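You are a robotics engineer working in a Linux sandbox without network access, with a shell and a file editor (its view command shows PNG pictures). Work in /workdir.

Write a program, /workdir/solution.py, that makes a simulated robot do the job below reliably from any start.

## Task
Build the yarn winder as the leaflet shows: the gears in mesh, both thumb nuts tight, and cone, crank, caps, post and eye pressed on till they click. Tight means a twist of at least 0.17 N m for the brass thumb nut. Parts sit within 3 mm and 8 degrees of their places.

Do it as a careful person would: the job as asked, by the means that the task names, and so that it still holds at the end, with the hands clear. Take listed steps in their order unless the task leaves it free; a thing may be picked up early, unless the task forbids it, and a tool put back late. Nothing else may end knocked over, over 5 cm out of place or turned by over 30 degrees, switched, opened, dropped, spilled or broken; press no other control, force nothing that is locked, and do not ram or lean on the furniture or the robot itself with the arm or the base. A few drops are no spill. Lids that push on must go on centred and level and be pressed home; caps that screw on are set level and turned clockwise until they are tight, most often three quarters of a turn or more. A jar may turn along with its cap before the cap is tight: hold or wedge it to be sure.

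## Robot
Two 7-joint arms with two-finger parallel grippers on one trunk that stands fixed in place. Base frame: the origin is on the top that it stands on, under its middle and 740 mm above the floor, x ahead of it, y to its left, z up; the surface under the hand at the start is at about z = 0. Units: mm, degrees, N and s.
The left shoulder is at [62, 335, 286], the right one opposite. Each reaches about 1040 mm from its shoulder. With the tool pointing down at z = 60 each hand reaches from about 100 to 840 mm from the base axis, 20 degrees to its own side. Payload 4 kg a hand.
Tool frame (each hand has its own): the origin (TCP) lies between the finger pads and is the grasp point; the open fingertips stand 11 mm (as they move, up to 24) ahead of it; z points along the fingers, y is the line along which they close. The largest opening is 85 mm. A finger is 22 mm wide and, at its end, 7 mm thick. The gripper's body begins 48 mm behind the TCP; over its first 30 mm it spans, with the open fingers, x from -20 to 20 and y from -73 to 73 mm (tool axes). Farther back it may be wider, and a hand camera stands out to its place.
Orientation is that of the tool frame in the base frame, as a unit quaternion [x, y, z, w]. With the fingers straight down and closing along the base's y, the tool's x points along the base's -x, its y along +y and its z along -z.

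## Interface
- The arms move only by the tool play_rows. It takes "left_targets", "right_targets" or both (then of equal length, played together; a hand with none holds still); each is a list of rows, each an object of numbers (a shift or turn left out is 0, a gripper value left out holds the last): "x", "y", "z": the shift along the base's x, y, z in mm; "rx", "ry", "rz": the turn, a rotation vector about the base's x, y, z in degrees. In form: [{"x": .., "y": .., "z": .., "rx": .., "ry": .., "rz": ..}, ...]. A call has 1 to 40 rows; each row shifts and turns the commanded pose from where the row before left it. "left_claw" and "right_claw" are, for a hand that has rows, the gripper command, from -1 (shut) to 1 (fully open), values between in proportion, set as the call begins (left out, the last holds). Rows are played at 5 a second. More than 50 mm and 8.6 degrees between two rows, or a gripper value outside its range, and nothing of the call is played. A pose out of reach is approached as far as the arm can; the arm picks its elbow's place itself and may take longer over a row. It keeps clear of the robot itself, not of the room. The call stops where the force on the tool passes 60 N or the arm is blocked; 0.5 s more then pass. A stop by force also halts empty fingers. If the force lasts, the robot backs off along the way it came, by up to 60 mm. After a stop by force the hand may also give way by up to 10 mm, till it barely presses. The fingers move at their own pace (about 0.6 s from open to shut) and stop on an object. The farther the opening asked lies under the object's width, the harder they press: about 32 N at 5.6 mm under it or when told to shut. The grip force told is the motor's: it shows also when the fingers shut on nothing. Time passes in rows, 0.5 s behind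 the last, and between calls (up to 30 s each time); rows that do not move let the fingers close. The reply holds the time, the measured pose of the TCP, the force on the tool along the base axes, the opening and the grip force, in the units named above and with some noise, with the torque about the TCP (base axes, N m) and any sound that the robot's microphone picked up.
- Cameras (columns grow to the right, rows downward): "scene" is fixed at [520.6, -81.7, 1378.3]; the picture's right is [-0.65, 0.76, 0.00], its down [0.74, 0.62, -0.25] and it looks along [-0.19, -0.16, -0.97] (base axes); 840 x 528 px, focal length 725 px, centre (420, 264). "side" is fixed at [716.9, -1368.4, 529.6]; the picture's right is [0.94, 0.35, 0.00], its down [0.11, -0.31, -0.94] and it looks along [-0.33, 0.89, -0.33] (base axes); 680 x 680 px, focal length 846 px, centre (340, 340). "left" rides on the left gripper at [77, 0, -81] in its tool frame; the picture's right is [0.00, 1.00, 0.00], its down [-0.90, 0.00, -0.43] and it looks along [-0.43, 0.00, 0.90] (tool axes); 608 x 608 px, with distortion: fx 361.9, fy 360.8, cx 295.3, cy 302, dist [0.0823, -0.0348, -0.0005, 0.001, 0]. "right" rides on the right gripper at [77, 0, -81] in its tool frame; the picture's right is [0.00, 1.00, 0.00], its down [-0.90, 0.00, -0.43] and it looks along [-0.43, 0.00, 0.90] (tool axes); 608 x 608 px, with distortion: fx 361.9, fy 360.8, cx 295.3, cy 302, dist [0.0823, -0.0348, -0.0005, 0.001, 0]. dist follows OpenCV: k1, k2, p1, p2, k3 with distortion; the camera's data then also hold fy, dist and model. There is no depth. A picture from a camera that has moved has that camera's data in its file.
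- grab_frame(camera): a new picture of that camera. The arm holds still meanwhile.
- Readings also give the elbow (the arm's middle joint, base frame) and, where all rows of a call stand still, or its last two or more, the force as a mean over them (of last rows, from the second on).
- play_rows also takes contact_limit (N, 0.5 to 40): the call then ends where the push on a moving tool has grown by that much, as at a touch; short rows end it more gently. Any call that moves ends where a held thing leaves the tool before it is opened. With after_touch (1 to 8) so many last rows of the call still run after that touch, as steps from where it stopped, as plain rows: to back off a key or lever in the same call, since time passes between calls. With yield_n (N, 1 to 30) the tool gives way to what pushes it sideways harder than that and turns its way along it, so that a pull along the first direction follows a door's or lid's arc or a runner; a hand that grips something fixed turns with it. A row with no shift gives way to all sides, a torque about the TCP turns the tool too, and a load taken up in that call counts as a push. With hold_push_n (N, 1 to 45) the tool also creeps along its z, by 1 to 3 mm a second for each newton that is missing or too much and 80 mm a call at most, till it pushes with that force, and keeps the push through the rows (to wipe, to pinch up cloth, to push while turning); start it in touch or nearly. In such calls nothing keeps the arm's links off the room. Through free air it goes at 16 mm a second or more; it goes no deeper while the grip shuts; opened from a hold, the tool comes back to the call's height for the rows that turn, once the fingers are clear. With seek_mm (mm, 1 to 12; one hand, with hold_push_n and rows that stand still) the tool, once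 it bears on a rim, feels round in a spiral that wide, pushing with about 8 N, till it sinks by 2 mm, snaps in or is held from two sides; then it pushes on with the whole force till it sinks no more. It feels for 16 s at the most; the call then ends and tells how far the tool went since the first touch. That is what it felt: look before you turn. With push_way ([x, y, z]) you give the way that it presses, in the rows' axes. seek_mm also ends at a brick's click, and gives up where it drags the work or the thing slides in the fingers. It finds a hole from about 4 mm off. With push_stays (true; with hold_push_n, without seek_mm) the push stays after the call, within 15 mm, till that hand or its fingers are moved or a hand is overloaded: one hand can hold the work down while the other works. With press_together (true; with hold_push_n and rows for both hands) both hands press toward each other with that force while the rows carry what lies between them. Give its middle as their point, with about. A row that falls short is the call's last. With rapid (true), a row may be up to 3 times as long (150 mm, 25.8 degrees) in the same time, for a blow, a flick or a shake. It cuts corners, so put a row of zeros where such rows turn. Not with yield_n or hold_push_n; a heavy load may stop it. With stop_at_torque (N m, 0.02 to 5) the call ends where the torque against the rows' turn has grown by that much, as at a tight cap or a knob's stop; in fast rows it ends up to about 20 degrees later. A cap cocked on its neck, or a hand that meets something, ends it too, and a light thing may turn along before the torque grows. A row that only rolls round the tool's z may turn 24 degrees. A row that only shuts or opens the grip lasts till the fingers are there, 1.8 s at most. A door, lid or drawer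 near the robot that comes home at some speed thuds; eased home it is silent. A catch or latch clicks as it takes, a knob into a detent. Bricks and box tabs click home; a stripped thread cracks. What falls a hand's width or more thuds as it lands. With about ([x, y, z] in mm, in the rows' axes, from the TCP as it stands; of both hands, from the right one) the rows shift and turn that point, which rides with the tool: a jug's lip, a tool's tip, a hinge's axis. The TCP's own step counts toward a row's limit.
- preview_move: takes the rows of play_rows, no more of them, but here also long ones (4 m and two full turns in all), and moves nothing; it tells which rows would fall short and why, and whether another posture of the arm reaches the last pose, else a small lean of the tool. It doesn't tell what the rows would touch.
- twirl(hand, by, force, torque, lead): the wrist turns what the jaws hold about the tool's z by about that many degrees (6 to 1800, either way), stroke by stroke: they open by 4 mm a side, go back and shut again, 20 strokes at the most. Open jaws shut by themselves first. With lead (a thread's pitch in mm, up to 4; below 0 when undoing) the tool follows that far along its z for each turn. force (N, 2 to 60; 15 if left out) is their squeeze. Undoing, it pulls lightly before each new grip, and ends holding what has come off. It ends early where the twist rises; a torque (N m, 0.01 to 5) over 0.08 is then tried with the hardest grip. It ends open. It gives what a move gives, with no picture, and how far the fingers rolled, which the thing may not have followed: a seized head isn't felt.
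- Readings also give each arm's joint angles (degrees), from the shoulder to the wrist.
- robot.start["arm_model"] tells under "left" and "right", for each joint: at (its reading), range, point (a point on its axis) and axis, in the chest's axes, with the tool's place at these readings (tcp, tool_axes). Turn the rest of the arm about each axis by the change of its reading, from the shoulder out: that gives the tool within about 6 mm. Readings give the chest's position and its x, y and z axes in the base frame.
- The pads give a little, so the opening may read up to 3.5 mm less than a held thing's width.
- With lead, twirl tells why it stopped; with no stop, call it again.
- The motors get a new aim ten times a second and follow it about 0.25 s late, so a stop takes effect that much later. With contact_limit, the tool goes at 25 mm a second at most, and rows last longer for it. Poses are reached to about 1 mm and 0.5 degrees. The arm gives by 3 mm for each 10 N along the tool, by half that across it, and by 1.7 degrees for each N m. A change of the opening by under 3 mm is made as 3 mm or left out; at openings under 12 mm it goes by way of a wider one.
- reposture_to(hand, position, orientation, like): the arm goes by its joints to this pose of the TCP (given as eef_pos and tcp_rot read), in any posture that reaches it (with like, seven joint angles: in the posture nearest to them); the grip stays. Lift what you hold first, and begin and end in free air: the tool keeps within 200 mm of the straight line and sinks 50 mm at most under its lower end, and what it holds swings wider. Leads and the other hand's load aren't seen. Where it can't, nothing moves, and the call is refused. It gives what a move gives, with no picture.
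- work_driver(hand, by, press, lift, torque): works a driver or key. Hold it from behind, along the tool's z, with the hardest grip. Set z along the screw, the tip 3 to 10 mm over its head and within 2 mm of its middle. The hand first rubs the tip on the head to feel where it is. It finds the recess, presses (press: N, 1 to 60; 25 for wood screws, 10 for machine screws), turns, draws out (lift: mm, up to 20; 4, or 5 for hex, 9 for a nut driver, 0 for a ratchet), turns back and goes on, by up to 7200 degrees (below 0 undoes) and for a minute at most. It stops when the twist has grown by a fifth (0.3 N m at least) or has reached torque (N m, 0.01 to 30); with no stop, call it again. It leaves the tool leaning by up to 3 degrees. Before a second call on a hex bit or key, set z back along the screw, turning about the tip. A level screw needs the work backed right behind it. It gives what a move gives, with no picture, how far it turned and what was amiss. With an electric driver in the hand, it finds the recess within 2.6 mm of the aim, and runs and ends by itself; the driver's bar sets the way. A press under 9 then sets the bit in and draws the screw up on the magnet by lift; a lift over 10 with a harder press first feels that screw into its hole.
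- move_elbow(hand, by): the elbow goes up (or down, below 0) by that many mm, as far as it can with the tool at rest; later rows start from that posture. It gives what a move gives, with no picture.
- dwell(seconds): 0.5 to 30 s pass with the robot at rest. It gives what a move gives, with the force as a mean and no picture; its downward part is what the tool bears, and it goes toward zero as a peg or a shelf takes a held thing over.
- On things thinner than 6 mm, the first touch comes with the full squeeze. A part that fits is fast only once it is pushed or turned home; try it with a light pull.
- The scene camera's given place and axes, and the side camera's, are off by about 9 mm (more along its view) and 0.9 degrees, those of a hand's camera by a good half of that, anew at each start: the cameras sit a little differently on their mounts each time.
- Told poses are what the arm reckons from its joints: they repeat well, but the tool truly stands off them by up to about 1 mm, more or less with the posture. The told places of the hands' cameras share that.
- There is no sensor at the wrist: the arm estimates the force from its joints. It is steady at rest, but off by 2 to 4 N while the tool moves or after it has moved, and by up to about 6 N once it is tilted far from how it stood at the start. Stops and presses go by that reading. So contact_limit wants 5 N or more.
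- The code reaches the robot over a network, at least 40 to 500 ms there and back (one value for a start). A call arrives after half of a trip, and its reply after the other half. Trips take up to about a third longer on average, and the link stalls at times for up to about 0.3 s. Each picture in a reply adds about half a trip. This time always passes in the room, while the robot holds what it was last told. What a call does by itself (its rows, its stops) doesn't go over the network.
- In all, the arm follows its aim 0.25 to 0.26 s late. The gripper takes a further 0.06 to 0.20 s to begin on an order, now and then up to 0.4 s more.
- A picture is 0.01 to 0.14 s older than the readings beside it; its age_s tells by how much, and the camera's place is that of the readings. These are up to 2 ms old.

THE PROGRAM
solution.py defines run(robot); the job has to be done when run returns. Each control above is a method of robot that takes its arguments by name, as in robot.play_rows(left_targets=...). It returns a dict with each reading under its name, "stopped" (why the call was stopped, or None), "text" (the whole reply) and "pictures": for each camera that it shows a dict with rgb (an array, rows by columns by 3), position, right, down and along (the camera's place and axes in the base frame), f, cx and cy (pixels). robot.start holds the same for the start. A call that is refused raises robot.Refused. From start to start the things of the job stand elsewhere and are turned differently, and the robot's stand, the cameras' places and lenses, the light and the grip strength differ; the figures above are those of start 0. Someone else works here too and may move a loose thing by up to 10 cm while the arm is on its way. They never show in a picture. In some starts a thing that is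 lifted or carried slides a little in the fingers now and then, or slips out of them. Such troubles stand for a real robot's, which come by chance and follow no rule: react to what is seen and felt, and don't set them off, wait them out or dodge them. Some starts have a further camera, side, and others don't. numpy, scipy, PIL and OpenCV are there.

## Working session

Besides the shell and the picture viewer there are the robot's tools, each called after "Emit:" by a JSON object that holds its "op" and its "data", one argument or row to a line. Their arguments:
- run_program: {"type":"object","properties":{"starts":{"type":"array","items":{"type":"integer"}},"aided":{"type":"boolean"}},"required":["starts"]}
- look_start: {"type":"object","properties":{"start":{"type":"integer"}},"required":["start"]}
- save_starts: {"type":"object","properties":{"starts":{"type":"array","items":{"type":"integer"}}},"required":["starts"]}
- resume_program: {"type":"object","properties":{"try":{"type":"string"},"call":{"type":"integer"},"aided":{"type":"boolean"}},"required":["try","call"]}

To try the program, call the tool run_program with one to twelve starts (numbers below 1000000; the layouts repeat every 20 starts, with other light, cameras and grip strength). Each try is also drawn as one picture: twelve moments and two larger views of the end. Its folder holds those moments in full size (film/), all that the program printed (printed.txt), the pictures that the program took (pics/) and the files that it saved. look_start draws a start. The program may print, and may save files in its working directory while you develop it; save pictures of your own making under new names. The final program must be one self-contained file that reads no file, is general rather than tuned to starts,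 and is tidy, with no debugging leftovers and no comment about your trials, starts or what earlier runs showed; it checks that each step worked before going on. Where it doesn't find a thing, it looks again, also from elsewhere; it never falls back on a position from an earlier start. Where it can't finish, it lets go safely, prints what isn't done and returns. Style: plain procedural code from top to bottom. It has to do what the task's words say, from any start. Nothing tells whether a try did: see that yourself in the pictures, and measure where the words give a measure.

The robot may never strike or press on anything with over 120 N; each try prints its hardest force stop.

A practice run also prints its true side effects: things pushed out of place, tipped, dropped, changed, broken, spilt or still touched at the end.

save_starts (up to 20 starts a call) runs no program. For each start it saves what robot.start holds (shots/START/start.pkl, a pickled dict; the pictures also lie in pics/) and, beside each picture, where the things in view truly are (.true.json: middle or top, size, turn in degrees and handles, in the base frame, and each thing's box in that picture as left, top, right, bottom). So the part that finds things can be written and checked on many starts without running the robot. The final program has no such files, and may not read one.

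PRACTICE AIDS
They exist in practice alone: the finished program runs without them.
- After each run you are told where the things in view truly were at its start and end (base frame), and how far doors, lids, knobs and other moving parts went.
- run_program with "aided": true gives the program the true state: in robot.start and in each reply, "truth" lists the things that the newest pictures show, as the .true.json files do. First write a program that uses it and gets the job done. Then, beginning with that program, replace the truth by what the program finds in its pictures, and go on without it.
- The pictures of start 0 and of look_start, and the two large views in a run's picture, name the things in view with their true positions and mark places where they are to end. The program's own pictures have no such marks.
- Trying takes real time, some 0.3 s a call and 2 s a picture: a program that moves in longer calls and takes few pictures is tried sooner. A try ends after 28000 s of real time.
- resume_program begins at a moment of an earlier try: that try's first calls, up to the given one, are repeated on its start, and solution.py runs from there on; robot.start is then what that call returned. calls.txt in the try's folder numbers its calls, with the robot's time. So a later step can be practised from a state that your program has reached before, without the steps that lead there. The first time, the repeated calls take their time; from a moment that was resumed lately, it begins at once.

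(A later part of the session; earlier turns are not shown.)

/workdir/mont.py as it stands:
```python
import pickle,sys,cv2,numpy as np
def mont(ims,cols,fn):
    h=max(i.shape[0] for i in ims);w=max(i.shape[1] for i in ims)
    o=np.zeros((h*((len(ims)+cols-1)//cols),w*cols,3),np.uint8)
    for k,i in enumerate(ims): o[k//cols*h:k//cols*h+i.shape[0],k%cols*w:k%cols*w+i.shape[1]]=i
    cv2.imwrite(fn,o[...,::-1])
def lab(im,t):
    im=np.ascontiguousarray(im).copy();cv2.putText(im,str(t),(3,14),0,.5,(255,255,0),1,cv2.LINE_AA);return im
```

```bash
cd /workdir && cat src/e_motion.py src/f_find.py src/g_plan.py src/h_handle.py
```

```text
# ---------------------------------------------------------------- moving

def command(control, **arguments):
    """Calls a control of the robot and keeps its readings. Returns why it stopped early, or None."""
    world.now = getattr(world.robot, control)(**arguments)
    world.calls += 1  #D
    world.clicks += "click" in world.now["text"].lower()
    if world.now["stopped"] and "as much as was asked" not in world.now["stopped"]: log("   stopped:", control, world.now["stopped"])  #D
    if "sound" in world.now["text"] or "heard" in world.now["text"]: log("   SOUND", said())  #D
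    for thing in world.things:
        if thing.hand:
            thing.T = tool(thing.hand) @ thing.in_hand
            if opening(thing.hand) < 0.6 * thing.width:
                thing.hand, thing.lost = None, True
                raise Setback(f"the {thing.kind} slipped out of the fingers")
    return world.now["stopped"]


def held_by(hand):
    return next((thing for thing in world.things if thing.hand == hand), None)


def as_rows(steps):
    return [dict(zip(("x", "y", "z", "rx", "ry", "rz"), map(float, step))) for step in steps]


def play(hand, steps, width=None, **options):
    """Plays steps of the tool, with the jaws told to go to a width. Returns why it stopped early, or None."""
    if width is not None:
        options[hand + "_claw"] = float(np.clip(width / 42.5 - 1, -1, 1))
    for i in range(0, len(steps), 40):
        stopped = command("play_rows", **{hand + "_targets": as_rows(steps[i:i + 40])}, **options)
        if stopped:
            return stopped
    return None


def still(count):
    return [np.zeros(6)] * count


def steps_along(start, poses):
    """The fewest allowed steps through a dense list of poses."""
    steps, reached, previous = [], start, start
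    for T in poses:
        step = step_between(reached, T)
        if norm(step[:3]) > 45 or norm(step[3:]) > 8.3:
            steps.append(step_between(reached, previous))
            reached = previous
        previous = T
    return steps + [step_between(reached, previous)]


def go_straight(hand, goal, width=None, pace=30, **options):
    start = tool(hand)
    poses = [start] + line(start, goal, pace, 8)
    return play(hand, [step_between(a, b) for a, b in zip(poses, poses[1:])], width, **options)


def set_jaws(hand, width):
    play(hand, still(1), width)


def room_at(hand, T, cloud, width):
    """How much room the hand and its load have at pose T."""
    boxes, load = hand_boxes(width), held_by(hand)
    room = min(clearance(boxes, T, cloud), above_table(boxes, T) + 3)
    if load:
        boxes, at = part_boxes(load.kind), T @ load.in_hand
        room = min(room, clearance(boxes, at, cloud), above_table(boxes, at) + 3)
    return room


def joint_path(hand, q1, q2):
    count = int(np.abs(q2 - q1).sum() / 2) + 2
    Q = np.linspace(q1, q2, count)
    return Q, list(forward(world.arms[hand], Q)[2])


def routes(hand, goal):
    """Yields ways to the goal as lists of legs: up, across with the joints turning evenly, and down."""
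    start, arm = tool(hand), world.arms[hand]
    step = step_between(start, goal)
    if norm(step[:3]) < 200 and norm(step[3:]) < 50:
        yield [line(start, goal, 10, 2)]
    heights = [max(start[2, 3], goal[2, 3])]
    heights += [z for z in (110, 150, 200, 250, 310, 380) if z > heights[0] + 15]
    for height, inward in [(z, 0) for z in heights] + [(z, 130) for z in heights]:
        over = [pose(inward * unit((arm.shoulder - T[:3, 3]) * (1, 1, 0)) * (norm(arm.shoulder - T[:3, 3]) > 560))
                @ raised(T, height - T[2, 3]) for T in (start, goal)]
        first, exact = converge(arm, joints(hand)[None], over[0])
        last = postures(hand, over[1])
        if not exact[0] or not len(last):
            continue
        for q in last[np.argsort(strain(arm, last) + 0.3 * np.abs(last - first).sum(axis=1))][:2]:
            Q, across = joint_path(hand, first[0], q)
            if all(links_are_free(hand, between) for between in Q[::10]):
                across = [raised(T, max(height - T[2, 3], 0)) for T in across[1:-1]] + [over[1]]
                yield [line(start, over[0], 10, 2), across, line(over[1], goal, 10, 2)]


def is_free(hand, legs, cloud, width):
    poses = [T for leg in legs for T in leg]
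    ends = [(T, room_at(hand, T, cloud, width)) for T in (tool(hand), poses[-1])]
    for T in poses[::2]:
        needed = min([18] + [room - 2 + 0.1 * norm(T[:2, 3] - end[:2, 3]) for end, room in ends])
        if room_at(hand, T, cloud, width) < needed:
            return False
    return True


def is_in_reach(hand, steps):
    """Asks the robot whether it can follow the steps."""
    poses = list(itertools.accumulate(steps, stepped, initial=tool(hand)))
    poses = [poses[i] for i in np.unique(np.linspace(0, len(steps), 41).round().astype(int))]
    rows = as_rows([step_between(a, b) for a, b in zip(poses, poses[1:])])
    text = world.robot.preview_move(**{hand + "_targets": rows})["text"]
    world.calls += 1  #D
    if "short" in text: log("   preview:", text[:300])  #D
    return "short" not in text


def is_at(hand, goal):
    step = step_between(tool(hand), goal)
    return norm(step[:3]) < 5 and norm(step[3:]) < 3


def follow_route(hand, goal, width):
    cloud, tries = obstacles(), 0
    for legs in routes(hand, goal):
        if not is_free(hand, legs, cloud, max(opening(hand), width or 0)):
            continue
        steps, start = [], tool(hand)
        for leg in legs:
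            if norm(step_between(start, leg[-1])) > 0.01 or len(leg) > 1:
                steps += steps_along(start, leg) + still(1)
            start = leg[-1]
        if not steps:
            return True
        if is_in_reach(hand, steps):
            play(hand, steps, width)
            return is_at(hand, goal)
        tries += 1
        if tries == 4:
            break
    return False


def change_posture(hand, goal):
    """Takes the arm, high up, into the easiest posture for a pose above the goal."""
    high = raised(goal, max(300 - goal[2, 3], 0))
    q = easiest_posture(hand, high)
    if q is None or not follow_route(hand, raised(tool(hand), max(300 - tool(hand)[2, 3], 0)), None):
        return False
    log("   reposture", hand, q.round())  #D
    try:
        command("reposture_to", hand=hand, position=high[:3, 3].tolist(), like=q.tolist(),
                orientation=Rotation.from_matrix(high[:3, :3]).as_quat().tolist())
    except world.robot.Refused as e:
        log("   refused", e)  #D
        return False
    return True


def travel(hand, goal, width=None):
    """Takes the tool to a pose in free air. Tells whether it got there."""
    q = easiest_posture(hand, goal)
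    if q is None:
        return False
    make_way(other_hand(hand), np.vstack([links(hand, between) for between in np.linspace(joints(hand), q, 5)]))
    return follow_route(hand, goal, width) or (change_posture(hand, goal) and follow_route(hand, goal, width))


def make_way(hand, points):
    """Parks an idle arm if it is near the points that the other arm is about to pass."""
    def distance(q):
        return norm(links(hand, q)[2:, None] - points, axis=2).min()

    if distance(joints(hand)) > 230:
        return
    shoulder, cloud, choices = world.arms[hand].shoulder, obstacles(), []
    for azimuth in range(-160, 161, 20):
        T = pose(shoulder * (1, 1, 0)) @ spin(azimuth) @ pointing((340, 0, 300), 180)
        q = easiest_posture(hand, T)
        if q is not None and room_at(hand, T, cloud, 85) >= 30:
            choices.append((min(distance(q), 300) - 0.2 * np.abs(q - joints(hand)).max(), T))
    for _, T in sorted(choices, key=lambda choice: -choice[0])[:3]:
        if follow_route(hand, T, None):
            return
# ---------------------------------------------------------------- finding things

def lying(kind, roll=0):
    """The pose in which a part rests on its side, with the side at this heading in its own frame up."""
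    T = pose(turn=(0, -90, 0)) @ spin(-roll)
    corners = SHAPES[kind].corners
    hull = cv2.convexHull(np.float32(apply(T, corners)[:, [0, 2]]))[:, 0]
    runs = np.roll(hull, -1, axis=0) - hull
    middle = apply(T, corners.mean(axis=0))[[0, 2]]
    under = (np.minimum(hull[:, 0], hull[:, 0] + runs[:, 0]) <= middle[0]) & (np.maximum(hull[:, 0], hull[:, 0] + runs[:, 0]) > middle[0])
    run = runs[under][np.argmin((hull + runs / 2)[under, 1])]
    T = pose(turn=(0, wrap(heading(run), 180), 0)) @ T
    return raised(T, -apply(T, corners)[:, 2].min())
# ---------------------------------------------------------------- choosing hands and grasps

def hold(z, width, depth, yaws=None, x=0.0):
    """A place to grip a part: how wide it is there, how far the fingertips pass it, and the yaws unless it is round."""
    return Record(point=np.array([x, 0, z]), width=width, depth=depth, yaws=yaws)


HOLDS = {
    "bush": [hold(15, 12.6, 7)],
    "pinion": [hold(44, 20, 9)],
    "double gear": [hold(29, 20, 6)],
    "drive gear": [hold(44, 20, 9)],
    "spacer": [hold(22, 16, 8)],
    "bridge": [hold(4, 32, 7, (0, 180))],
    "nut": [hold(9, 25, 6)],
    "platter": [hold(19, 23.8, 6)],
    "cone": [hold(50, 33.5, 8)],
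    "green cap": [hold(7, 26.8, 5)],
    "crank": [hold(7, 28, 5.5, (0, 180), x=-3), hold(31, 7.7, 7, x=CRANK_PIN)],
    "grip": [hold(13, 19.8, 7)],
    "end cap": [hold(6, 16, 4)],
    "post": [hold(79, 13.8, 9, (0, 90, 180, 270))],
    "eye": [hold(8, 14, 6, (90, 270)), hold(22.8, 17, 6, (0, 180))],
}
GAP = 14


def grasps(kind, T, tilts):
    """Ways to grip a part that rests at T: records with the hold and the tool's pose in the part's frame."""
    result = []
    for rank, place in enumerate(HOLDS[kind]):
        level = heading(T[2, :2])
        yaws = place.yaws or (range(0, 360, 15) if abs(T[2, 2]) > 0.97 else (level, level + 180))
        boxes, tip = hand_boxes(place.width), fingertip(place.width)
        for yaw, tilt in itertools.product(yaws, tilts):
            aim = pointing(place.point, yaw, tilt)
            if abs((T @ aim)[2, 1]) > 0.2 or lean(T @ aim) < 117:
                continue
            side = 5 * np.sign((T @ aim)[2, 0]) * (lean(T @ aim) < 170)
            for shift, depth in ((0, place.depth), (0, 0.75 * place.depth), (side, 5), (side, 3)):
                G = aim @ pose((shift, 0, depth - tip))
                if above_table(boxes, T @ G) > 1.3:
                    result.append(Record(hold=place, G=G, tilt=tilt, cost=30 * rank + 3 * (place.depth - depth)))
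                    break
    return result


def stand_off(kind, grasp):
    """How far back from a grasp the fingers are clear of the part, and the camera sees it well."""
    return max(55, 20 + fingertip(grasp.hold.width) - apply(inv(grasp.G), SHAPES[kind].corners)[:, 2].min())


def effort(hand, poses, width, cloud, least_room=3.0):
    """What it costs to have the hand at these poses; infinite where it has no room or can't reach."""
    if any(hand == barred and norm(step_between(poses[0], T)) < 12 for barred, T in world.barred):
        return np.inf
    boxes = hand_boxes(width)
    room = min(clearance(boxes, T, cloud) for T in poses)
    if room < least_room or min(above_table(boxes, T) for T in poses) < 1:
        return np.inf
    Q = []
    for T in (poses[0], poses[-1]):
        Q.append(easiest_posture(hand, T))
        if Q[-1] is None:
            return np.inf
    return strain(world.arms[hand], np.array(Q)).max() + 4 * max(14 - room, 0)


def effort_on_table(hand, kind, T, grasp, cloud):
    """The cost of taking up, or setting down, a part at T."""
    own = apply(T, SHAPES[kind].cloud)
    poses = [backed(T @ grasp.G, stand_off(kind, grasp) * share) for share in (0, 0.3, 0.6, 1)]
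    if min(clearance(hand_boxes(grasp.hold.width + gap), poses[0], own) for gap in (4, GAP)) < 0.8:
        return np.inf
    return grasp.cost + effort(hand, poses, grasp.hold.width + GAP, cloud)


def seat_of(step):
    return world.built[step.on].T @ step.place


def best_seat(hand, step, G, width, cloud):
    """Of the turns of the part that are alike in its seat, the easiest for this grasp: its cost and the turn."""
    seat = seat_of(step)
    turns = np.arange(0, 360, step.alike)
    if step.alike < 90:
        across = heading(world.base.T[:3, 0]) - heading((seat @ G)[:3, 1]) + 90
        turns = across + turns + (0 if step.fit != "thread" else step.sweep / 2)
    if step.fit == "thread":
        turns = turns[[0, len(turns) // 2]]
    best = (np.inf, 0)
    for turn in turns:
        T = seat @ spin(turn) @ G
        cost = effort(hand, [raised(T, height) for height in (0, 20, 40, 70)], width + 8, cloud, 1.5)
        if step.sweep and cost < np.inf:
            swept = T @ spin(step.sweep)
            cost = max(cost, effort(hand, [swept], width + 8, cloud, 1.5))
            if cost < np.inf and abs(easiest_posture(hand, swept)[6] - easiest_posture(hand, T)[6]) > 150:
                continue
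        best = min(best, (cost, turn))
    return best


def direct_plan(step, part, T, seat_costs):
    """The easiest way to take the part from T straight to its seat: cost, hand and grasp."""
    best = (np.inf, None, None)
    if lean(T) > 10:
        return best
    cloud = obstacles(part)
    for hand, grasp in itertools.product(HANDS, grasps(part.kind, T, [0])):
        key = (hand, grasp.cost, round(heading(grasp.G[:3, 1])) % 360 * (step.alike >= 90))
        if key not in seat_costs:
            seat_costs[key] = best_seat(hand, step, grasp.G, grasp.hold.width, cloud)[0]
        cost = seat_costs[key] + 25 * (hand != world.last_hand)
        if cost < best[0]:
            cost += effort_on_table(hand, part.kind, T, grasp, cloud)
            best = (cost, hand, grasp) if cost < best[0] else best
    return best


def free_spots(part, hand):
    """Empty places on the mat, those first that are roomy and handy."""
    grid = np.array([(x, y, 0) for x in range(-350, 351, 25) for y in range(-260, 111, 25) if not -185 < y < -115])
    spots = apply(world.room, grid)
    cloud = obstacles(part)[::3]
    room = np.array([norm(cloud[:, :2] - spot[:2], axis=1).min() for spot in spots])
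    room -= norm(SHAPES[part.kind].corners[:, :2], axis=1).max()
    reach = np.array([np.abs(norm(spots[:, :2] - world.arms[h].shoulder[:2], axis=1) - 470) for h in HANDS])
    cost = (np.maximum(reach[HANDS.index(hand)] - 90, 0) + 0.4 * np.maximum(reach - 150, 0).sum(axis=0)
            + 3 * np.maximum(70 - room, 0) + 0.15 * norm(grid, axis=1) + 40 * (grid[:, 1] < -150))
    chosen = []
    for i in np.argsort(cost):
        if room[i] > 22 and len(chosen) < 14 and all(norm(spots[i] - spot) > 55 for spot in chosen):
            chosen.append(spots[i])
    return chosen


def places_to_set_down(part, hand, grasp, attitude):
    """Yields poses where this hand can set the part down in an attitude, the easiest turns at each spot first."""
    cloud = obstacles(part)
    for spot in free_spots(part, hand):
        options = [pose(spot) @ spin(yaw) @ attitude for yaw in range(0, 360, 20)]
        costs = [effort_on_table(hand, part.kind, T, grasp, cloud) for T in options]
        yield from (options[i] for i in np.argsort(costs)[:2] if costs[i] < np.inf)


def attitude_of(T):
    return pose((0, 0, T[2, 3])) @ pose(-T[:3, 3]) @ T


def detour_plan(step, part):
    """A way to set the part down better, upright and in good reach if that can be done: hand, grasp and pose."""
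    cloud, seat_costs, options = obstacles(part), {}, []
    for hand, grasp in itertools.product(HANDS, grasps(part.kind, part.T, range(-180, 180, 15))):
        slant = 180 - lean(part.T @ grasp.G)
        cost = effort_on_table(hand, part.kind, part.T, grasp, cloud) + 0.02 * (slant ** 2 + min(abs(grasp.tilt), 90) ** 2)
        if cost < np.inf:
            options.append((cost, hand, grasp))
    options.sort(key=lambda option: option[0])
    second_best = None
    for hand in sorted(HANDS, key=lambda hand: min([cost for cost, h, _ in options if h == hand], default=np.inf)):
        upright = [grasp for _, h, grasp in options if h == hand and above_table(hand_boxes(grasp.hold.width), grasp.G) > 1.3]
        for grasp in list({grasp.tilt: grasp for grasp in upright[::-1]}.values())[::-1][:4]:
            for T in itertools.islice(places_to_set_down(part, hand, grasp, np.eye(4)), 16):
                if direct_plan(step, part, T, seat_costs)[0] < np.inf:
                    return hand, grasp, T
                second_best = second_best or (hand, grasp, T)
    if second_best:
        return second_best
    for _, hand, grasp in options[:12]:
        side = grasp.G[:3, 2] * (-1, -1, 0) + 1e-3 * grasp.G[:3, 0]
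        attitude = lying(part.kind, heading(side)) if lean(part.T) > 150 else attitude_of(part.T)
        for T in places_to_set_down(part, hand, grasp, attitude):
            return hand, grasp, T
    raise Setback(f"no hand can get at the {part.kind}")
# ---------------------------------------------------------------- taking, checking and setting down

def reach(hand, goal, width=None, work=None):
    """Travels to a pose; where that fails, the pose of the work there is not planned again."""
    world.last_hand = hand
    if not travel(hand, goal, width):
        world.barred.append((hand, goal if work is None else work))
        raise Setback(f"the {hand} arm found no way")


def take(part, hand, grasp):
    """Looks at a part from close by, grips it and lifts it."""
    distance = stand_off(part.kind, grasp)
    reach(hand, backed(part.T @ grasp.G, distance), grasp.hold.width + GAP, part.T @ grasp.G)
    view = photograph(hand)
    look_at_loose_part(part, view)
    keep("take_" + part.kind, view, part.T[:3, 3], 150, 2)  #D
    goal = part.T @ grasp.G
    go_straight(hand, backed(goal, distance - 12), grasp.hold.width + GAP)
    go_straight(hand, goal, contact_limit=10)
    if is_at(hand, goal):
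        set_jaws(hand, 0)
    log("take", part.kind, hand, "tilt", grasp.tilt, step_between(goal, tool(hand)), readings(hand))  #D
    if not -4 < opening(hand) - grasp.hold.width < 3:
        set_jaws(hand, grasp.hold.width + GAP)
        go_straight(hand, backed(goal, distance))
        raise Setback(f"the grip on the {part.kind} failed")
    in_hand = inv(tool(hand)) @ part.T
    part.in_hand = pose((0, -apply(in_hand, grasp.hold.point)[1], 0)) @ in_hand
    part.hand, part.width, part.grasp = hand, grasp.hold.width, grasp
    go_straight(hand, raised(tool(hand), 35))


def look_at_held_part(part, view):
    """Measures how a part sits in the fingers, where it may have slid or swung."""
    frame = view.tool @ pose(apply(part.in_hand, part.grasp.hold.point))
    T, score = fit_thing(part, [view], (1, 0.4, 0.3, 0.3, 0.4, 2), frame=frame, reaches=(4, 2, 1.5))
    first = step_between(part.in_hand, inv(view.tool) @ T), score  #D
    for slide, swing in ((0, 0), (4, 0), (-4, 0), (0, 8), (0, -8), (0, 18), (0, -18), (9, 0)):
        start = frame @ pose((0, 0, slide), (0, swing, 0)) @ inv(frame) @ part.T
        other, other_score = fit_thing(part, [view], (3, 0.4, 3, 0.4, 6, 5), start, frame=frame, reaches=(9, 5, 3, 2, 1.5))
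        if not slide and not swing: second = step_between(part.in_hand, inv(view.tool) @ other), other_score  #D
        if other_score > 1.12 * score:
            T, score = other, other_score
    log("in hand", part.kind, "tight", first[0], "%.2f" % first[1], "loose", second[0], "%.2f" % second[1], "used", step_between(part.in_hand, inv(view.tool) @ T), "%.2f" % score)  #D
    part.T, part.in_hand = T, inv(view.tool) @ T


def let_go(part, gap=GAP):
    hand, part.hand = part.hand, None
    set_jaws(hand, part.width + gap)


def set_down(part, T):
    """Stands a held part on the table at pose T."""
    hand = part.hand
    reach(hand, raised(T, 30) @ inv(part.in_hand), work=T @ part.grasp.G)
    view = photograph(hand)
    look_at_held_part(part, view)
    keep("down_" + part.kind, view, part.T[:3, 3], 150, 2)  #D
    goal = T @ inv(part.in_hand)
    goal = raised(goal, max(2.5 - above_table(hand_boxes(part.width), goal), 0))
    go_straight(hand, raised(goal, 8))
    go_straight(hand, raised(goal, -2), pace=3, contact_limit=5)
    log("set down", part.kind, step_between(T, part.T), readings(hand))  #D
    let_go(part)
    part.T = T
    go_straight(hand, backed(tool(hand), stand_off(part.kind, part.grasp)))


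def fetch(step):
    """Gets a part for the step into a hand that can build it in, standing it up or passing it on first if need be."""
    for _ in range(5):
        parts = loose_parts(step.kind)
        seat_costs = {}
        plans = [direct_plan(step, part, part.T, seat_costs) + (part,) for part in parts]
        cost, hand, grasp, part = min(plans, key=lambda plan: plan[0])
        if cost < np.inf:
            take(part, hand, grasp)
            return part
        hand, grasp, T = detour_plan(step, part)
        log("detour", part.kind, hand, grasp.tilt, fmt(part.T), "to", fmt(T))  #D
        take(part, hand, grasp)
        set_down(part, T)
    raise Setback(f"the {step.kind} could not be brought to hand")
```

```bash
cd /workdir && cat src/i_build.py dev/debug.py dev/xlib.py dev/exp3.py; cat mk.py st.py pr.sh mo.py
```

```text
# ---------------------------------------------------------------- building

def make_step(name, kind, on, place, entry, fit="loose", alike=15, sweep=0):
    """entry: the height over its seat where the part meets what takes it. alike: the turn after which it looks the same."""
    return Record(name=name, kind=kind, on=on, place=pose(place), entry=entry, fit=fit, alike=alike, sweep=sweep)


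STEPS = [
    make_step("first bush", "bush", "base", (AXLES[0], 0, 14), 30),
    make_step("second bush", "bush", "base", (AXLES[1], 0, 14), 30),
    make_step("third bush", "bush", "base", (AXLES[2], 0, 14), 30),
    make_step("pinion", "pinion", "base", (AXLES[0], 0, 16.9), 27, alike=180),
    make_step("double gear", "double gear", "base", (AXLES[1], 0, 16.9), 27, alike=180),
    make_step("drive gear", "drive gear", "base", (AXLES[2], 0, 16.9), 27, alike=180),
    make_step("first spacer", "spacer", "base", (STUDS[0], 0, 14), 52),
    make_step("second spacer", "spacer", "base", (STUDS[1], 0, 14), 52),
    make_step("bridge", "bridge", "base", (15, 0, 46), 36, alike=360),
    make_step("first nut", "nut", "base", (STUDS[0], 0, 54), 12, "thread", sweep=72),
    make_step("second nut", "nut", "base", (STUDS[1], 0, 54), 12, "thread", sweep=72),
    make_step("platter", "platter", "pinion", (0, 0, 54.2), 11, "socket", sweep=100),
    make_step("cone", "cone", "platter", (0, 0, 10.6), 16, "click"),
    make_step("green cap", "green cap", "cone", (0, 0, 69.7), 8, "click"),
    make_step("crank", "crank", "drive gear", (0, 0, 54.2), 11, "click", alike=360),
    make_step("grip", "grip", "crank", (CRANK_PIN, 0, 13), 32),
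    make_step("end cap", "end cap", "crank", (CRANK_PIN, 0, 37.5), 7.5, "click"),
    make_step("post", "post", "base", (*POST_PEG, 14), 14.5, "click", alike=90),
    make_step("eye", "eye", "post", (0, 0, 91.7), 9.3, "click", alike=180),
]


def look_at_winder(view):
    """Follows the winder, which stands loose, by the edges of all that is built so far."""
    things = list(world.built.values())
    level = pose((0, 0, -world.base.T[2, 3]))
    starts = [Record(kind=thing.kind, T=level @ thing.T) for thing in things]
    motion, score = fit_edges(starts, [view], (3, 3, 0.1, 0, 0, 1.5), (8, 5, 3, 2, 1.5), others=all_but(*things))
    log("winder", step_between(world.base.T, motion @ level @ world.base.T), "%.2f" % score)  #D
    for thing in things:
        thing.T = motion @ level @ thing.T


def look_at_turning_part(thing, view):
    """Measures how far a gear or the crank has turned on its axle."""
    fits = [fit_thing(thing, [view], (0.1, 0.1, 0.1, 0, 0, 8), thing.T @ spin(turn)) for turn in (0, -8, 8, -17, 17)]
    T, score = max(fits, key=lambda fit: fit[1] - 0.002 * abs(step_between(thing.T, fit[0])[5]))
    log("turning", thing.kind, step_between(thing.T, T), [round(f[1], 2) for f in fits])  #D
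    thing.T = thing.T @ spin(step_between(thing.T, T)[5])


def height_over(part, seat):
    return part.T[2, 3] - seat[2, 3]


def line_up(part, step):
    """Brings a held part just over its seat, by a picture of both. Returns the seat."""
    hand = part.hand
    cost, turn = best_seat(hand, step, inv(part.in_hand), part.width, obstacles(part))
    if cost == np.inf:
        raise Setback(f"the {part.kind} can't be put in as it is held")
    goal = seat_of(step) @ spin(turn) @ inv(part.in_hand)
    reach(hand, raised(goal, step.entry + 14), work=goal)
    view = photograph(hand)
    look_at_held_part(part, view)
    look_at_winder(view)
    if step.on in ("drive gear", "crank"):
        look_at_turning_part(world.built[step.on], view)
    keep("line_" + part.kind, view, part.T[:3, 3], 200, 2)  #D
    seat = seat_of(step) @ spin(turn)
    go_straight(hand, raised(seat, step.entry + 3) @ inv(part.in_hand))
    log("hover", step_between(seat, part.T), readings(hand))  #D
    return seat


def lower(part, seat, limit=7):
    go_straight(part.hand, raised(seat, -2) @ inv(part.in_hand), pace=4, contact_limit=limit)
    log("lower", step_between(seat, part.T), readings(part.hand), said()[:0])  #D


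def push(part, seat, force, **options):
    play(part.hand, still(4), hold_push_n=force, push_way=[0, 0, -1], **options)
    log("push", force, options, step_between(seat, part.T), readings(part.hand), said())  #D
import time as _time, pickle as _pickle
np.set_printoptions(precision=2, suppress=True, linewidth=200)
def log(*a):
    print(f"[{world.now['time']:.0f}s c{world.calls} p{len(world.shots)}]", *a, flush=True)
def fmt(T):
    return f"({T[0,3]:.1f},{T[1,3]:.1f},{T[2,3]:.1f}) yaw {heading(T[:3,0]):.1f} lean {lean(T):.1f}"
def overlay(view, things, centre=None, half=100, zoom=3):
    c = np.array([304, 304]) if centre is None else np.round(project(view, np.array(centre, float))).astype(int)
    M = np.float32([[zoom, 0, (half - c[0]) * zoom], [0, zoom, (half - c[1]) * zoom]])
    im = cv2.warpAffine(view.rgb, M, (int(2 * half * zoom), int(2 * half * zoom)), flags=cv2.INTER_CUBIC)
    if things:
        for p in visible_edges(view, things, [])[1]:
            cv2.circle(im, tuple(np.round(((p - c + half) * zoom) * 16).astype(int)), 12, (255, 0, 0), -1, cv2.LINE_AA, 4)
    return im
def keep(name, view, centre=None, half=100, zoom=3):
    cv2.imwrite(f"o{len(world.shots):03d}_{name.replace(' ','_')}.jpg", overlay(view, world.things, centre, half, zoom)[..., ::-1], [1, 92])
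def readings(hand):
    r = world.now
    return f"F {r.get(hand+'_mean force', r[hand+'_ft_force'])} M {r[hand+'_torque']} w {r[hand+'_gripper_width']} g {r[hand+'_grip_force']}"
def said():
    return ' | '.join(l for l in world.now['text'].split('\n') if not l.startswith(('left_', 'right_', 'chest', 'time', 'left joints', 'right joints')))
def dump_shots():
    _pickle.dump([{k: x for k, x in vars(v).items() if k in ('name','told','lens','dist','rgb','tool','opening','tag','truth')} for v in world.shots], open('shots.pkl', 'wb'))
LIMIT = [260, 2500]
def note_shot(view, reply):
    view.truth = reply.get('truth'); world.shots.append(view)
    if len(world.shots) > LIMIT[0] or world.calls > LIMIT[1]: raise KeyboardInterrupt('dev budget')
def thing(kind, T):
    t = Record(kind=kind, T=T, hand=None, in_hand=None, lost=False); world.things.append(t); return t
def load_state(robot):
    import base64, zlib
    d = _pickle.loads(zlib.decompress(base64.b64decode(STATE))); d.pop('P', None); vars(world).update(d); world.robot = robot; world.now = robot.start; world.shots = []; world.calls = 0; world.postures = {}
def save_state(name):
    _pickle.dump({k:v for k,v in vars(world).items() if k not in('robot','shots','now','postures')}, open(f'state_{name.replace(" ","_")}.pkl','wb')); log('STATE', name, len(world.shots)+world.calls)
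def loose_parts(kind):
    return [t for t in world.things if t.kind==kind and all(t is not b for b in world.built.values())]
def look_at_loose_part(part, view):
    rnd = HOLDS[part.kind][0].yaws is None and 'gear' not in part.kind and part.kind!='pinion' and lean(part.T)<10
    T, s = fit_thing(part, [view], (3,3,.2,0,0,0 if rnd else 8), reaches=(8,5,3,2,1.5))
    log('look', part.kind, step_between(part.T,T), '%.2f'%s)
    if s < .3:
        keep('miss', view, part.T[:3,3], 150, 2)
        tr = (view.truth or []) + (photograph('scene').truth or [])
        nm = {'green cap':'cone cap','crank':'purple crank','cone':'yarn cone'}.get(part.kind, part.kind)
        e = [e for e in tr if nm in e['name']][0]; log('MOVED', e)
        c = apply(part.T, SHAPES[part.kind].middle); part.T = pose((*(np.array(e['centre'])-c)[:2],0))@part.T
        raise Setback('moved')
    part.T = T
def run(robot):
    load_state(robot); world.barred=[]; world.last_hand='left'; world.clicks=0; world.room=world.base.T
    for t in world.things: t.lost=False
    T = world.things; by = lambda k: [t for t in T if t.kind==k]
    world.built = {'base':world.base}
    for st in STEPS[:11]:
        seat = seat_of(st); t = min(by(st.kind), key=lambda t: norm(t.T[:3,3]-seat[:3,3])); t.T = seat; world.built[st.name] = t
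    p = by('platter')[0]; p.width=23.8; p.grasp=Record(hold=HOLDS['platter'][0], G=inv(p.in_hand))
    thing('cone', pose((614,184,0))@spin(4)@lying('cone')); log(fmt(T[-1].T), apply(T[-1].T, SHAPES['cone'].middle))
    thing('crank', pose((606,-354.3,0))@spin(45)@pose(turn=(0,0,-90))@pose(turn=(0,0,90))@CR); 
    thing('eye', pose((171.2,-354.9,0))@spin(-83)@lying('eye'))
    try:
      for st in STEPS[11:]:
        for attempt in range(3):
          try:
            part = p if st.kind=='platter' else fetch(st); h = part.hand
            save_state(st.name)
            seat = line_up(part, st); lower(part, seat)
            if st.fit=='socket':
                for i in range(10):
                    if height_over(part, seat) < 3: break
                    play(h, [np.r_[0,0,0,0,0,-5]]*2, hold_push_n=4); log('roll', step_between(seat, part.T), readings(h), said(), [(e['name'],e['yaw']) for e in photograph(h).truth if 'pinion' in e['name'] or 'platter' in e['name']])
            if height_over(part, seat) > st.entry-1.5: push(part, seat, 8, seek_mm=3)
            if st.fit!='loose':
                c = world.clicks
                for f in (10,15,20,25,30,38):
                    push(part, seat, f)
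                    if world.clicks>c or st.fit=='socket': break
            let_go(part, 8); part.T = seat; world.built[st.name] = part
            go_straight(h, raised(tool(h), 65)); v = photograph(h); look_at_winder(v)
            T2, s = fit_thing(part, [v], (.5,.5,3,0,0,5)); log('check', step_between(seat,T2), s, [e for e in v.truth if st.kind.split()[-1] in e['name']]); keep('done_'+st.kind, v, part.T[:3,3], 200, 2)
            break
          except Setback as e: log('SETBACK', e)
    finally:
        dump_shots()
CR = np.eye(4)
import sys,glob,re
# usage: mk.py [final] [extra files...]
final='final' in sys.argv
extra=[a for a in sys.argv[1:] if a.endswith('.py')]
out=sys.argv[sys.argv.index('-o')+1] if '-o' in sys.argv else 'solution.py'
extra=[e for e in extra if e!=out]
parts=[open(f).read().strip('\n') for f in sorted(glob.glob('src/*.py'))]
s='\n\n\n'.join(parts)+'\n'
if final:
    s=''.join(l for l in s.splitlines(True) if not l.rstrip().endswith('#D')).replace('Refused as e:','Refused:')
else:
    s+='\n\n'+open('dev/debug.py').read()+''.join('\n\n'+open(e).read() for e in extra)
compile(s,out,'exec');open(out,'w').write(s);print(out,len(s.splitlines()),'lines')
import sys,glob,base64,zlib
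f=glob.glob(f'runs/{sys.argv[1]}*/state_{sys.argv[2]}.pkl')[0]
open('dev/state.py','w').write('STATE='+repr(base64.b64encode(zlib.compress(open(f,'rb').read())).decode())+'\n')
#!/bin/bash
sed -e 's/; the commanded pose[^|]*//g' -e 's/[a-z]* joints allow a turn[^]]*]//' -e 's/the force on the tool changed by as much as was asked/TOUCH/' runs/$1*/printed.txt | grep -v "stopped: play_rows stopped in row .*TOUCH" | cut -c1-${W:-240}
# mo.py run pattern... -> v/a.png montage of overlays
import sys,glob,cv2,os
from mont import *
run=glob.glob(f'runs/{sys.argv[1]}*')[0];fs=[]
size=int(os.environ.get('S',480));cols=int(os.environ.get('C',4))
for p in sys.argv[2:]: fs+=sorted(glob.glob(f'{run}/*{p}*.jpg'))
mont([lab(cv2.resize(cv2.imread(f)[...,::-1],(size,size),interpolation=cv2.INTER_AREA),os.path.basename(f)[:-4]) for f in fs],min(cols,len(fs)),os.environ.get('O','v/a.png'));print(len(fs))
```

View /workdir/start0/pics/000_scene.png

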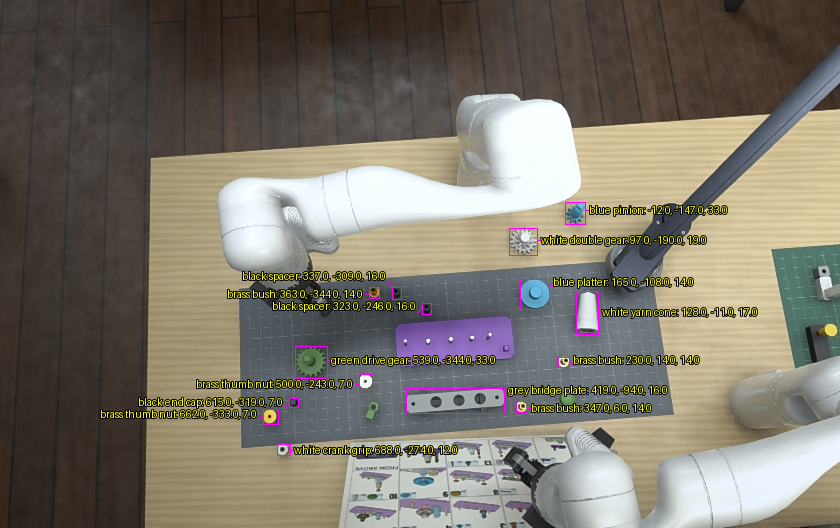

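```bash
cd /workdir && ls runs v pics; ls shots/3 shots/3/pics; python3 -c "
import json
d=json.load(open('shots/3/pics/000_scene.true.json'))
print(json.dumps(d)[:4000])"; cat t11.py; ./pr.sh 014 | tail -30
```

```text
pics:

runs:
002_start3
003_start3
004_start3
005_start3
006_start3
007_start3
008_start3
009_start3
010_start3
011_start3
012_start3
013_start3
014_start3

v:
a.png
b.png
c.png
leaf0.png
leaf1.png
leaf2.png
scene_0.png
scene_12.png
scene_16.png
scene_4.png
scene_8.png
side_0.png
side_12.png
side_16.png
side_4.png
side_8.png
top0.png
top1.png
shots/3:
pics
start.pkl

shots/3/pics:
000_left.json
000_left.png
000_left.true.json
000_right.json
000_right.png
000_right.true.json
000_scene.json
000_scene.png
000_scene.true.json
000_side.json
000_side.png
000_side.true.json
{"time_s": 0.0, "things": [{"name": "brass bush", "centre": [447.0, 6.0, 14.0], "size": [20.0, 20.0, 27.0], "yaw": 105.0, "tilt": 0, "foot_top_z": [0.0, 27.0], "box": [361, 145, 372, 159]}, {"name": "brass bush", "centre": [332.0, 182.0, 14.0], "size": [20.0, 20.0, 27.0], "yaw": 28.0, "tilt": 0, "foot_top_z": [0.0, 27.0], "box": [263, 204, 275, 217]}, {"name": "brass bush", "centre": [222.0, 84.0, 14.0], "size": [20.0, 20.0, 27.0], "yaw": -12.0, "tilt": 0, "foot_top_z": [0.0, 27.0], "box": [315, 263, 326, 276]}, {"name": "blue pinion", "centre": [464.0, 102.0, 33.0], "size": [34.0, 35.0, 65.0], "yaw": 129.0, "tilt": 0, "foot_top_z": [0.0, 65.0], "box": [306, 127, 325, 154]}, {"name": "white double gear", "centre": [157.0, 109.0, 19.0], "size": [53.0, 53.0, 37.0], "yaw": 161.0, "tilt": 0, "foot_top_z": [0.0, 37.0], "box": [289, 290, 320, 321]}, {"name": "green drive gear", "centre": [346.0, -354.0, 33.0], "size": [59.0, 58.0, 65.0], "yaw": -4.0, "tilt": 0, "foot_top_z": [0.0, 65.0], "box": [546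, 186, 579, 218]}, {"name": "black spacer", "centre": [175.0, -10.0, 16.0], "size": [16.0, 16.0, 32.0], "yaw": -176.0, "tilt": 0, "foot_top_z": [0.0, 32.0], "box": [366, 288, 377, 300]}, {"name": "black spacer", "centre": [339.0, -452.0, 16.0], "size": [16.0, 16.0, 32.0], "yaw": -48.0, "tilt": 0, "foot_top_z": [0.0, 32.0], "box": [610, 198, 624, 212]}, {"name": "grey bridge plate", "centre": [486.0, -115.0, 16.0], "size": [180.0, 32.0, 8.0], "yaw": -90.0, "tilt": 0, "foot_top_z": [12.0, 20.0], "box": [382, 122, 479, 140]}, {"name": "white crank grip", "centre": [202.0, -174.0, 12.0], "size": [20.0, 20.0, 24.0], "yaw": -114.0, "tilt": 0, "foot_top_z": [0.0, 24.0], "box": [459, 273, 471, 287]}, {"name": "blue platter", "centre": [410.0, 222.0, 14.0], "size": [56.0, 56.0, 27.0], "yaw": -130.0, "tilt": 0, "foot_top_z": [0.0, 27.0], "box": [234, 156, 266, 186]}, {"name": "brass thumb nut", "centre": [501.0, -447.0, 7.0], "size": [25.0, 25.0, 14.0], "yaw": -179.0, "tilt": 0, "foot_top_z": [0.0, 14.0], "box": [599, 118, 614, 133]}, {"name": "brass thumb nut", "centre": [437.0, -289.0, 7.0], "size": [25.0, 25.0, 14.0], "yaw": 140.0, "tilt": 0, "foot_top_z": [0.0, 14.0], "box": [517, 150, 531, 164]}, {"name": "purple crank", "centre": [600.0, -381.0, 12.0], "size": [56.0, 26.0, 45.0], "yaw": -45.0, "tilt": 90, "foot_top_z": [-5.0, 29.0], "box": [550, 72, 577, 85]}, {"name": "black end cap", "centre": [431.0, -447.0, 7.0], "size": [16.0, 16.0, 13.0], "yaw": 44.0, "tilt": 0, "foot_top_z": [0.0, 13.0], "box": [604, 156, 614, 166]}, {"name": "white yarn cone", "centre": [575.0, 181.0, 17.0], "size": [42.0, 42.0, 78.0], "yaw": -178.0, "tilt": 96, "foot_top_z": [-8.0, 42.0], "box": [264, 64, 286, 109]}]}
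exec(open('solution.py').read())
import pickle
from mont import *
class R: pass
r=R();r.start=pickle.load(open('shots/3/start.pkl','rb'));load_state(r)
S=pickle.load(open('runs/006_start3/shots.pkl','rb'))
def mv(p):
    world.now[p['hand']+'_eef_pos']=p['p'];world.now[p['hand']+'_tcp_rot']=p['q'];world.now[p['hand']+'_gripper_width']=p['w'];return make_view(p['hand'],p)
ims=[]
for k,ids,o,rolls in (('cone',(57,58,59),(614,184),[0]),('crank',(29,30,31,32),(606,-354.3),[82.6,-82.6]),('eye',(20,),(171.2,-354.9),[0])):
    V=[mv(S[i]) for i in ids];best=(0,)
    for roll in rolls:
      for yaw in range(0,360,15):
        t=Record(kind=k,T=pose((*o,0))@spin(yaw)@lying(k,roll));m,s=fit_edges([t],V,(4,4,.2,0,0,10))
        if s>best[0]: best=(s,m@t.T,roll,yaw)
    T=best[1];A=T@inv(lying(k,best[2]));print(k,best[0],best[2:],fmt(A),apply(T,SHAPES[k].middle),lying(k,best[2]))
    ims.append(overlay(V[0],[Record(kind=k,T=T)],T[:3,3],100,3))
mont(ims,3,'v/a.png')
[732s c74 p8] [('umb nut', [371.0, -40.0, 61.0], -78.0), ('umb nut', [368.0, -194.0, 61.0], 62.0)] base [ 0.09  2.53 -0.03  0.    0.   -0.76] nut [-1.53  1.2  -1.71  0.    0.    0.  ] 0.5643616603632012
[734s c75 p8]    stopped: play_rows stopped in row 3 (right hand): the torque grew by the amount asked
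[734s c75 p8] 31 F [1.6, -0.1, -0.3] M [0.04, -0.03, -0.15] w 24.8 g 32.8 STOP [ 1.03  0.78  0.64  0.26 -0.39 -9.92]
[739s c77 p8] 32 F [0.8, -1.8, -0.4] M [-0.01, -0.18, 0.1] w 24.8 g 32.7 None [  0.63   0.08   0.44   0.16   0.32 -71.76]
[743s c79 p8]    stopped: play_rows stopped in row 4 (right hand): the torque grew by the amount asked
[743s c79 p8] 33 F [1.3, -0.9, -0.9] M [-0.4, -0.22, -0.05] w 24.8 g 32.4 STOP [  1.23   0.68  -0.26   0.2   -0.23 -16.69]
[748s c81 p8] 34 F [1.7, -0.5, 0.3] M [-0.11, -0.09, 0.19] w 24.8 g 32.4 None [ -0.17   0.88   0.44   0.37  -0.07 -72.07]
[753s c83 p8] 35 F [-1.7, -2.8, 0.5] M [-0.02, -0.24, 0.17] w 24.8 g 32.7 None [ -0.57  -0.22   0.04  -0.34   0.16 -72.07]
[758s c85 p8] 36 F [-2.3, -1.8, -0.5] M [0.18, -0.11, -0.07] w 24.8 g 33.0 None [ -0.27   0.48   0.04   0.15   0.04 -71.91]
[760s c86 p9] [('umb nut', [370.0, -40.0, 61.0], -81.0), ('umb nut', [368.0, -194.0, 61.0], 62.0)] base [-0.48  2.65 -0.11  0.    0.   -0.35] nut [-1.61  1.02 -2.76  0.    0.    0.  ] 0.4606196184068686
[763s c87 p9] 37 F [-1.6, -0.3, -1.0] M [0.03, -0.05, 0.02] w 24.8 g 32.3 None [ -0.17   0.58   0.24   0.48   0.15 -72.07]
[765s c88 p10] [('umb nut', [370.0, -40.0, 61.0], -81.0), ('umb nut', [368.0, -194.0, 61.0], 62.0)] base [-0.35  2.54  0.11  0.    0.   -0.38] nut [-1.88  0.7  -1.92  0.    0.    0.  ] 0.4655611926248697
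[772s c91 p12] MOVED {'name': 'blue platter', 'centre': [477.0, 267.0, 14.0], 'size': [56.0, 56.0, 27.0], 'yaw': -122.0, 'tilt': 0, 'foot_top_z': [0.0, 27.0]}
[775s c93 p13] pick platter (477.5,268.3,-0.0) yaw -122.6 lean 0.0 moved [ 0.49  1.28 -0.03  0.    0.   -0.59] score 0.63
[779s c95 p13]   at [-0.19 -0.68  0.7  -0.    0.   -0.06] F [-1.0, -1.0, 1.4] M [0.21, -0.09, 0.08] w 38.0 g 0.0
[780s c96 p13]   shut [ 0.01 -0.68  1.2  -0.08 -0.08 -0.06] F [-1.02, -0.86, 1.61] M [0.18, -0.12, 0.09] w 23.7 g 32.9
[781s c97 p13] STATE platter 110
[781s c97 p14] [(' pinion', [370.0, -71.0, 50.0], 89.0), ('platter', [477.0, 268.0, 63.0], -122.0)]
[793s c101 p15] align base (370.1,-104.5,-0.3) yaw -90.7 lean 0.0 0.92 in hand [-0.5  -0.87 -0.03  0.17 -0.12 -0.48] 0.56
[795s c102 p15]   hover [  0.09   0.68  14.16   0.18   0.22 -82.03] F [-1.7, -0.7, 1.1] M [0.23, -0.29, -0.05] w 23.7 g 32.9
[796s c103 p16]   down [  0.5    0.17  11.16   0.05   0.11 -82.03] F [0.0, -2.2, 3.1] M [0.57, -0.04, 0.0] w 23.7 g 32.6  | stopped in row 4 (left hand): TOUCH
[798s c104 p17]   roll [  0.45   0.56  11.26   0.02   0.1  -71.97] F [0.0, -0.6, 2.7] M [0.22, -0.21, 0.1] w 23.7 g 32.8  [(' pinion', [370.0, -71.0, 50.0], 89.0), ('le gear', [369.0, -110.0, 36.0], 90.0), ('ve gear', [369.0, -152.0, 50.0],
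[800s c105 p18]   roll [  0.36   0.22  11.26   0.     0.09 -62.09] F [-1.7, -0.7, 4.3] M [0.09, -0.4, -0.08] w 23.7 g 32.6  [(' pinion', [370.0, -71.0, 50.0], 89.0), ('le gear', [369.0, -110.0, 36.0], 90.0), ('ve gear', [369.0, -152.0, 50.0
[802s c106 p19]   roll [  0.31  -0.37  11.26  -0.15  -0.15 -52.05] F [0.3, -1.2, 3.6] M [0.24, -0.21, -0.11] w 23.7 g 33.1  [(' pinion', [370.0, -71.0, 50.0], 89.0), ('le gear', [369.0, -110.0, 36.0], 90.0), ('ve gear', [369.0, -152.0, 50.0
[803s c107 p20]   roll [  0.15  -0.46  11.25  -0.05  -0.17 -41.84] F [1.1, -1.1, 3.1] M [0.13, 0.02, -0.12] w 23.7 g 32.5  [(' pinion', [370.0, -70.0, 50.0], 90.0), ('le gear', [369.0, -110.0, 36.0], 90.0), ('ve gear', [369.0, -152.0, 50.0]
[805s c108 p21]   roll [  0.15  -0.7   11.26   0.06  -0.07 -31.87] F [0.3, -0.1, 4.9] M [0.15, -0.09, 0.0] w 23.7 g 32.8  [(' pinion', [370.0, -71.0, 50.0], 90.0), ('le gear', [369.0, -110.0, 36.0], 90.0), ('ve gear', [369.0, -152.0, 50.0],
[807s c109 p22]   roll [  0.14  -1.07  11.26  -0.3   -0.18 -22.12] F [0.0, -1.0, 4.1] M [0.2, -0.1, -0.05] w 23.7 g 33.0  [(' pinion', [370.0, -71.0, 50.0], 91.0), ('le gear', [369.0, -110.0, 36.0], 90.0), ('ve gear', [369.0, -152.0, 50.0],
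[809s c110 p23]   roll [  0.3   -1.3   11.26  -0.2   -0.2  -12.11] F [-1.0, -0.6, 3.6] M [0.13, -0.32, -0.07] w 23.7 g 33.1  [(' pinion', [370.0, -71.0, 50.0], 91.0), ('le gear', [369.0, -110.0, 36.0], 90.0), ('ve gear', [369.0, -152.0, 50.
[810s c111 p24]   roll [ 0.47 -1.59 11.26 -0.21 -0.22 -1.93] F [-1.4, -1.6, 3.5] M [0.28, -0.3, -0.09] w 23.7 g 33.3  [(' pinion', [370.0, -70.0, 50.0], 91.0), ('le gear', [369.0, -110.0, 36.0], 90.0), ('ve gear', [369.0, -152.0, 50.0], 89.
[813s c112 p24]   push [ 1.08 -1.2  11.16 -0.1  -0.22 -1.93] F [-1.79, 0.51, 13.44] M [0.2, -0.17, -0.12] w 23.7 g 33.0 
```

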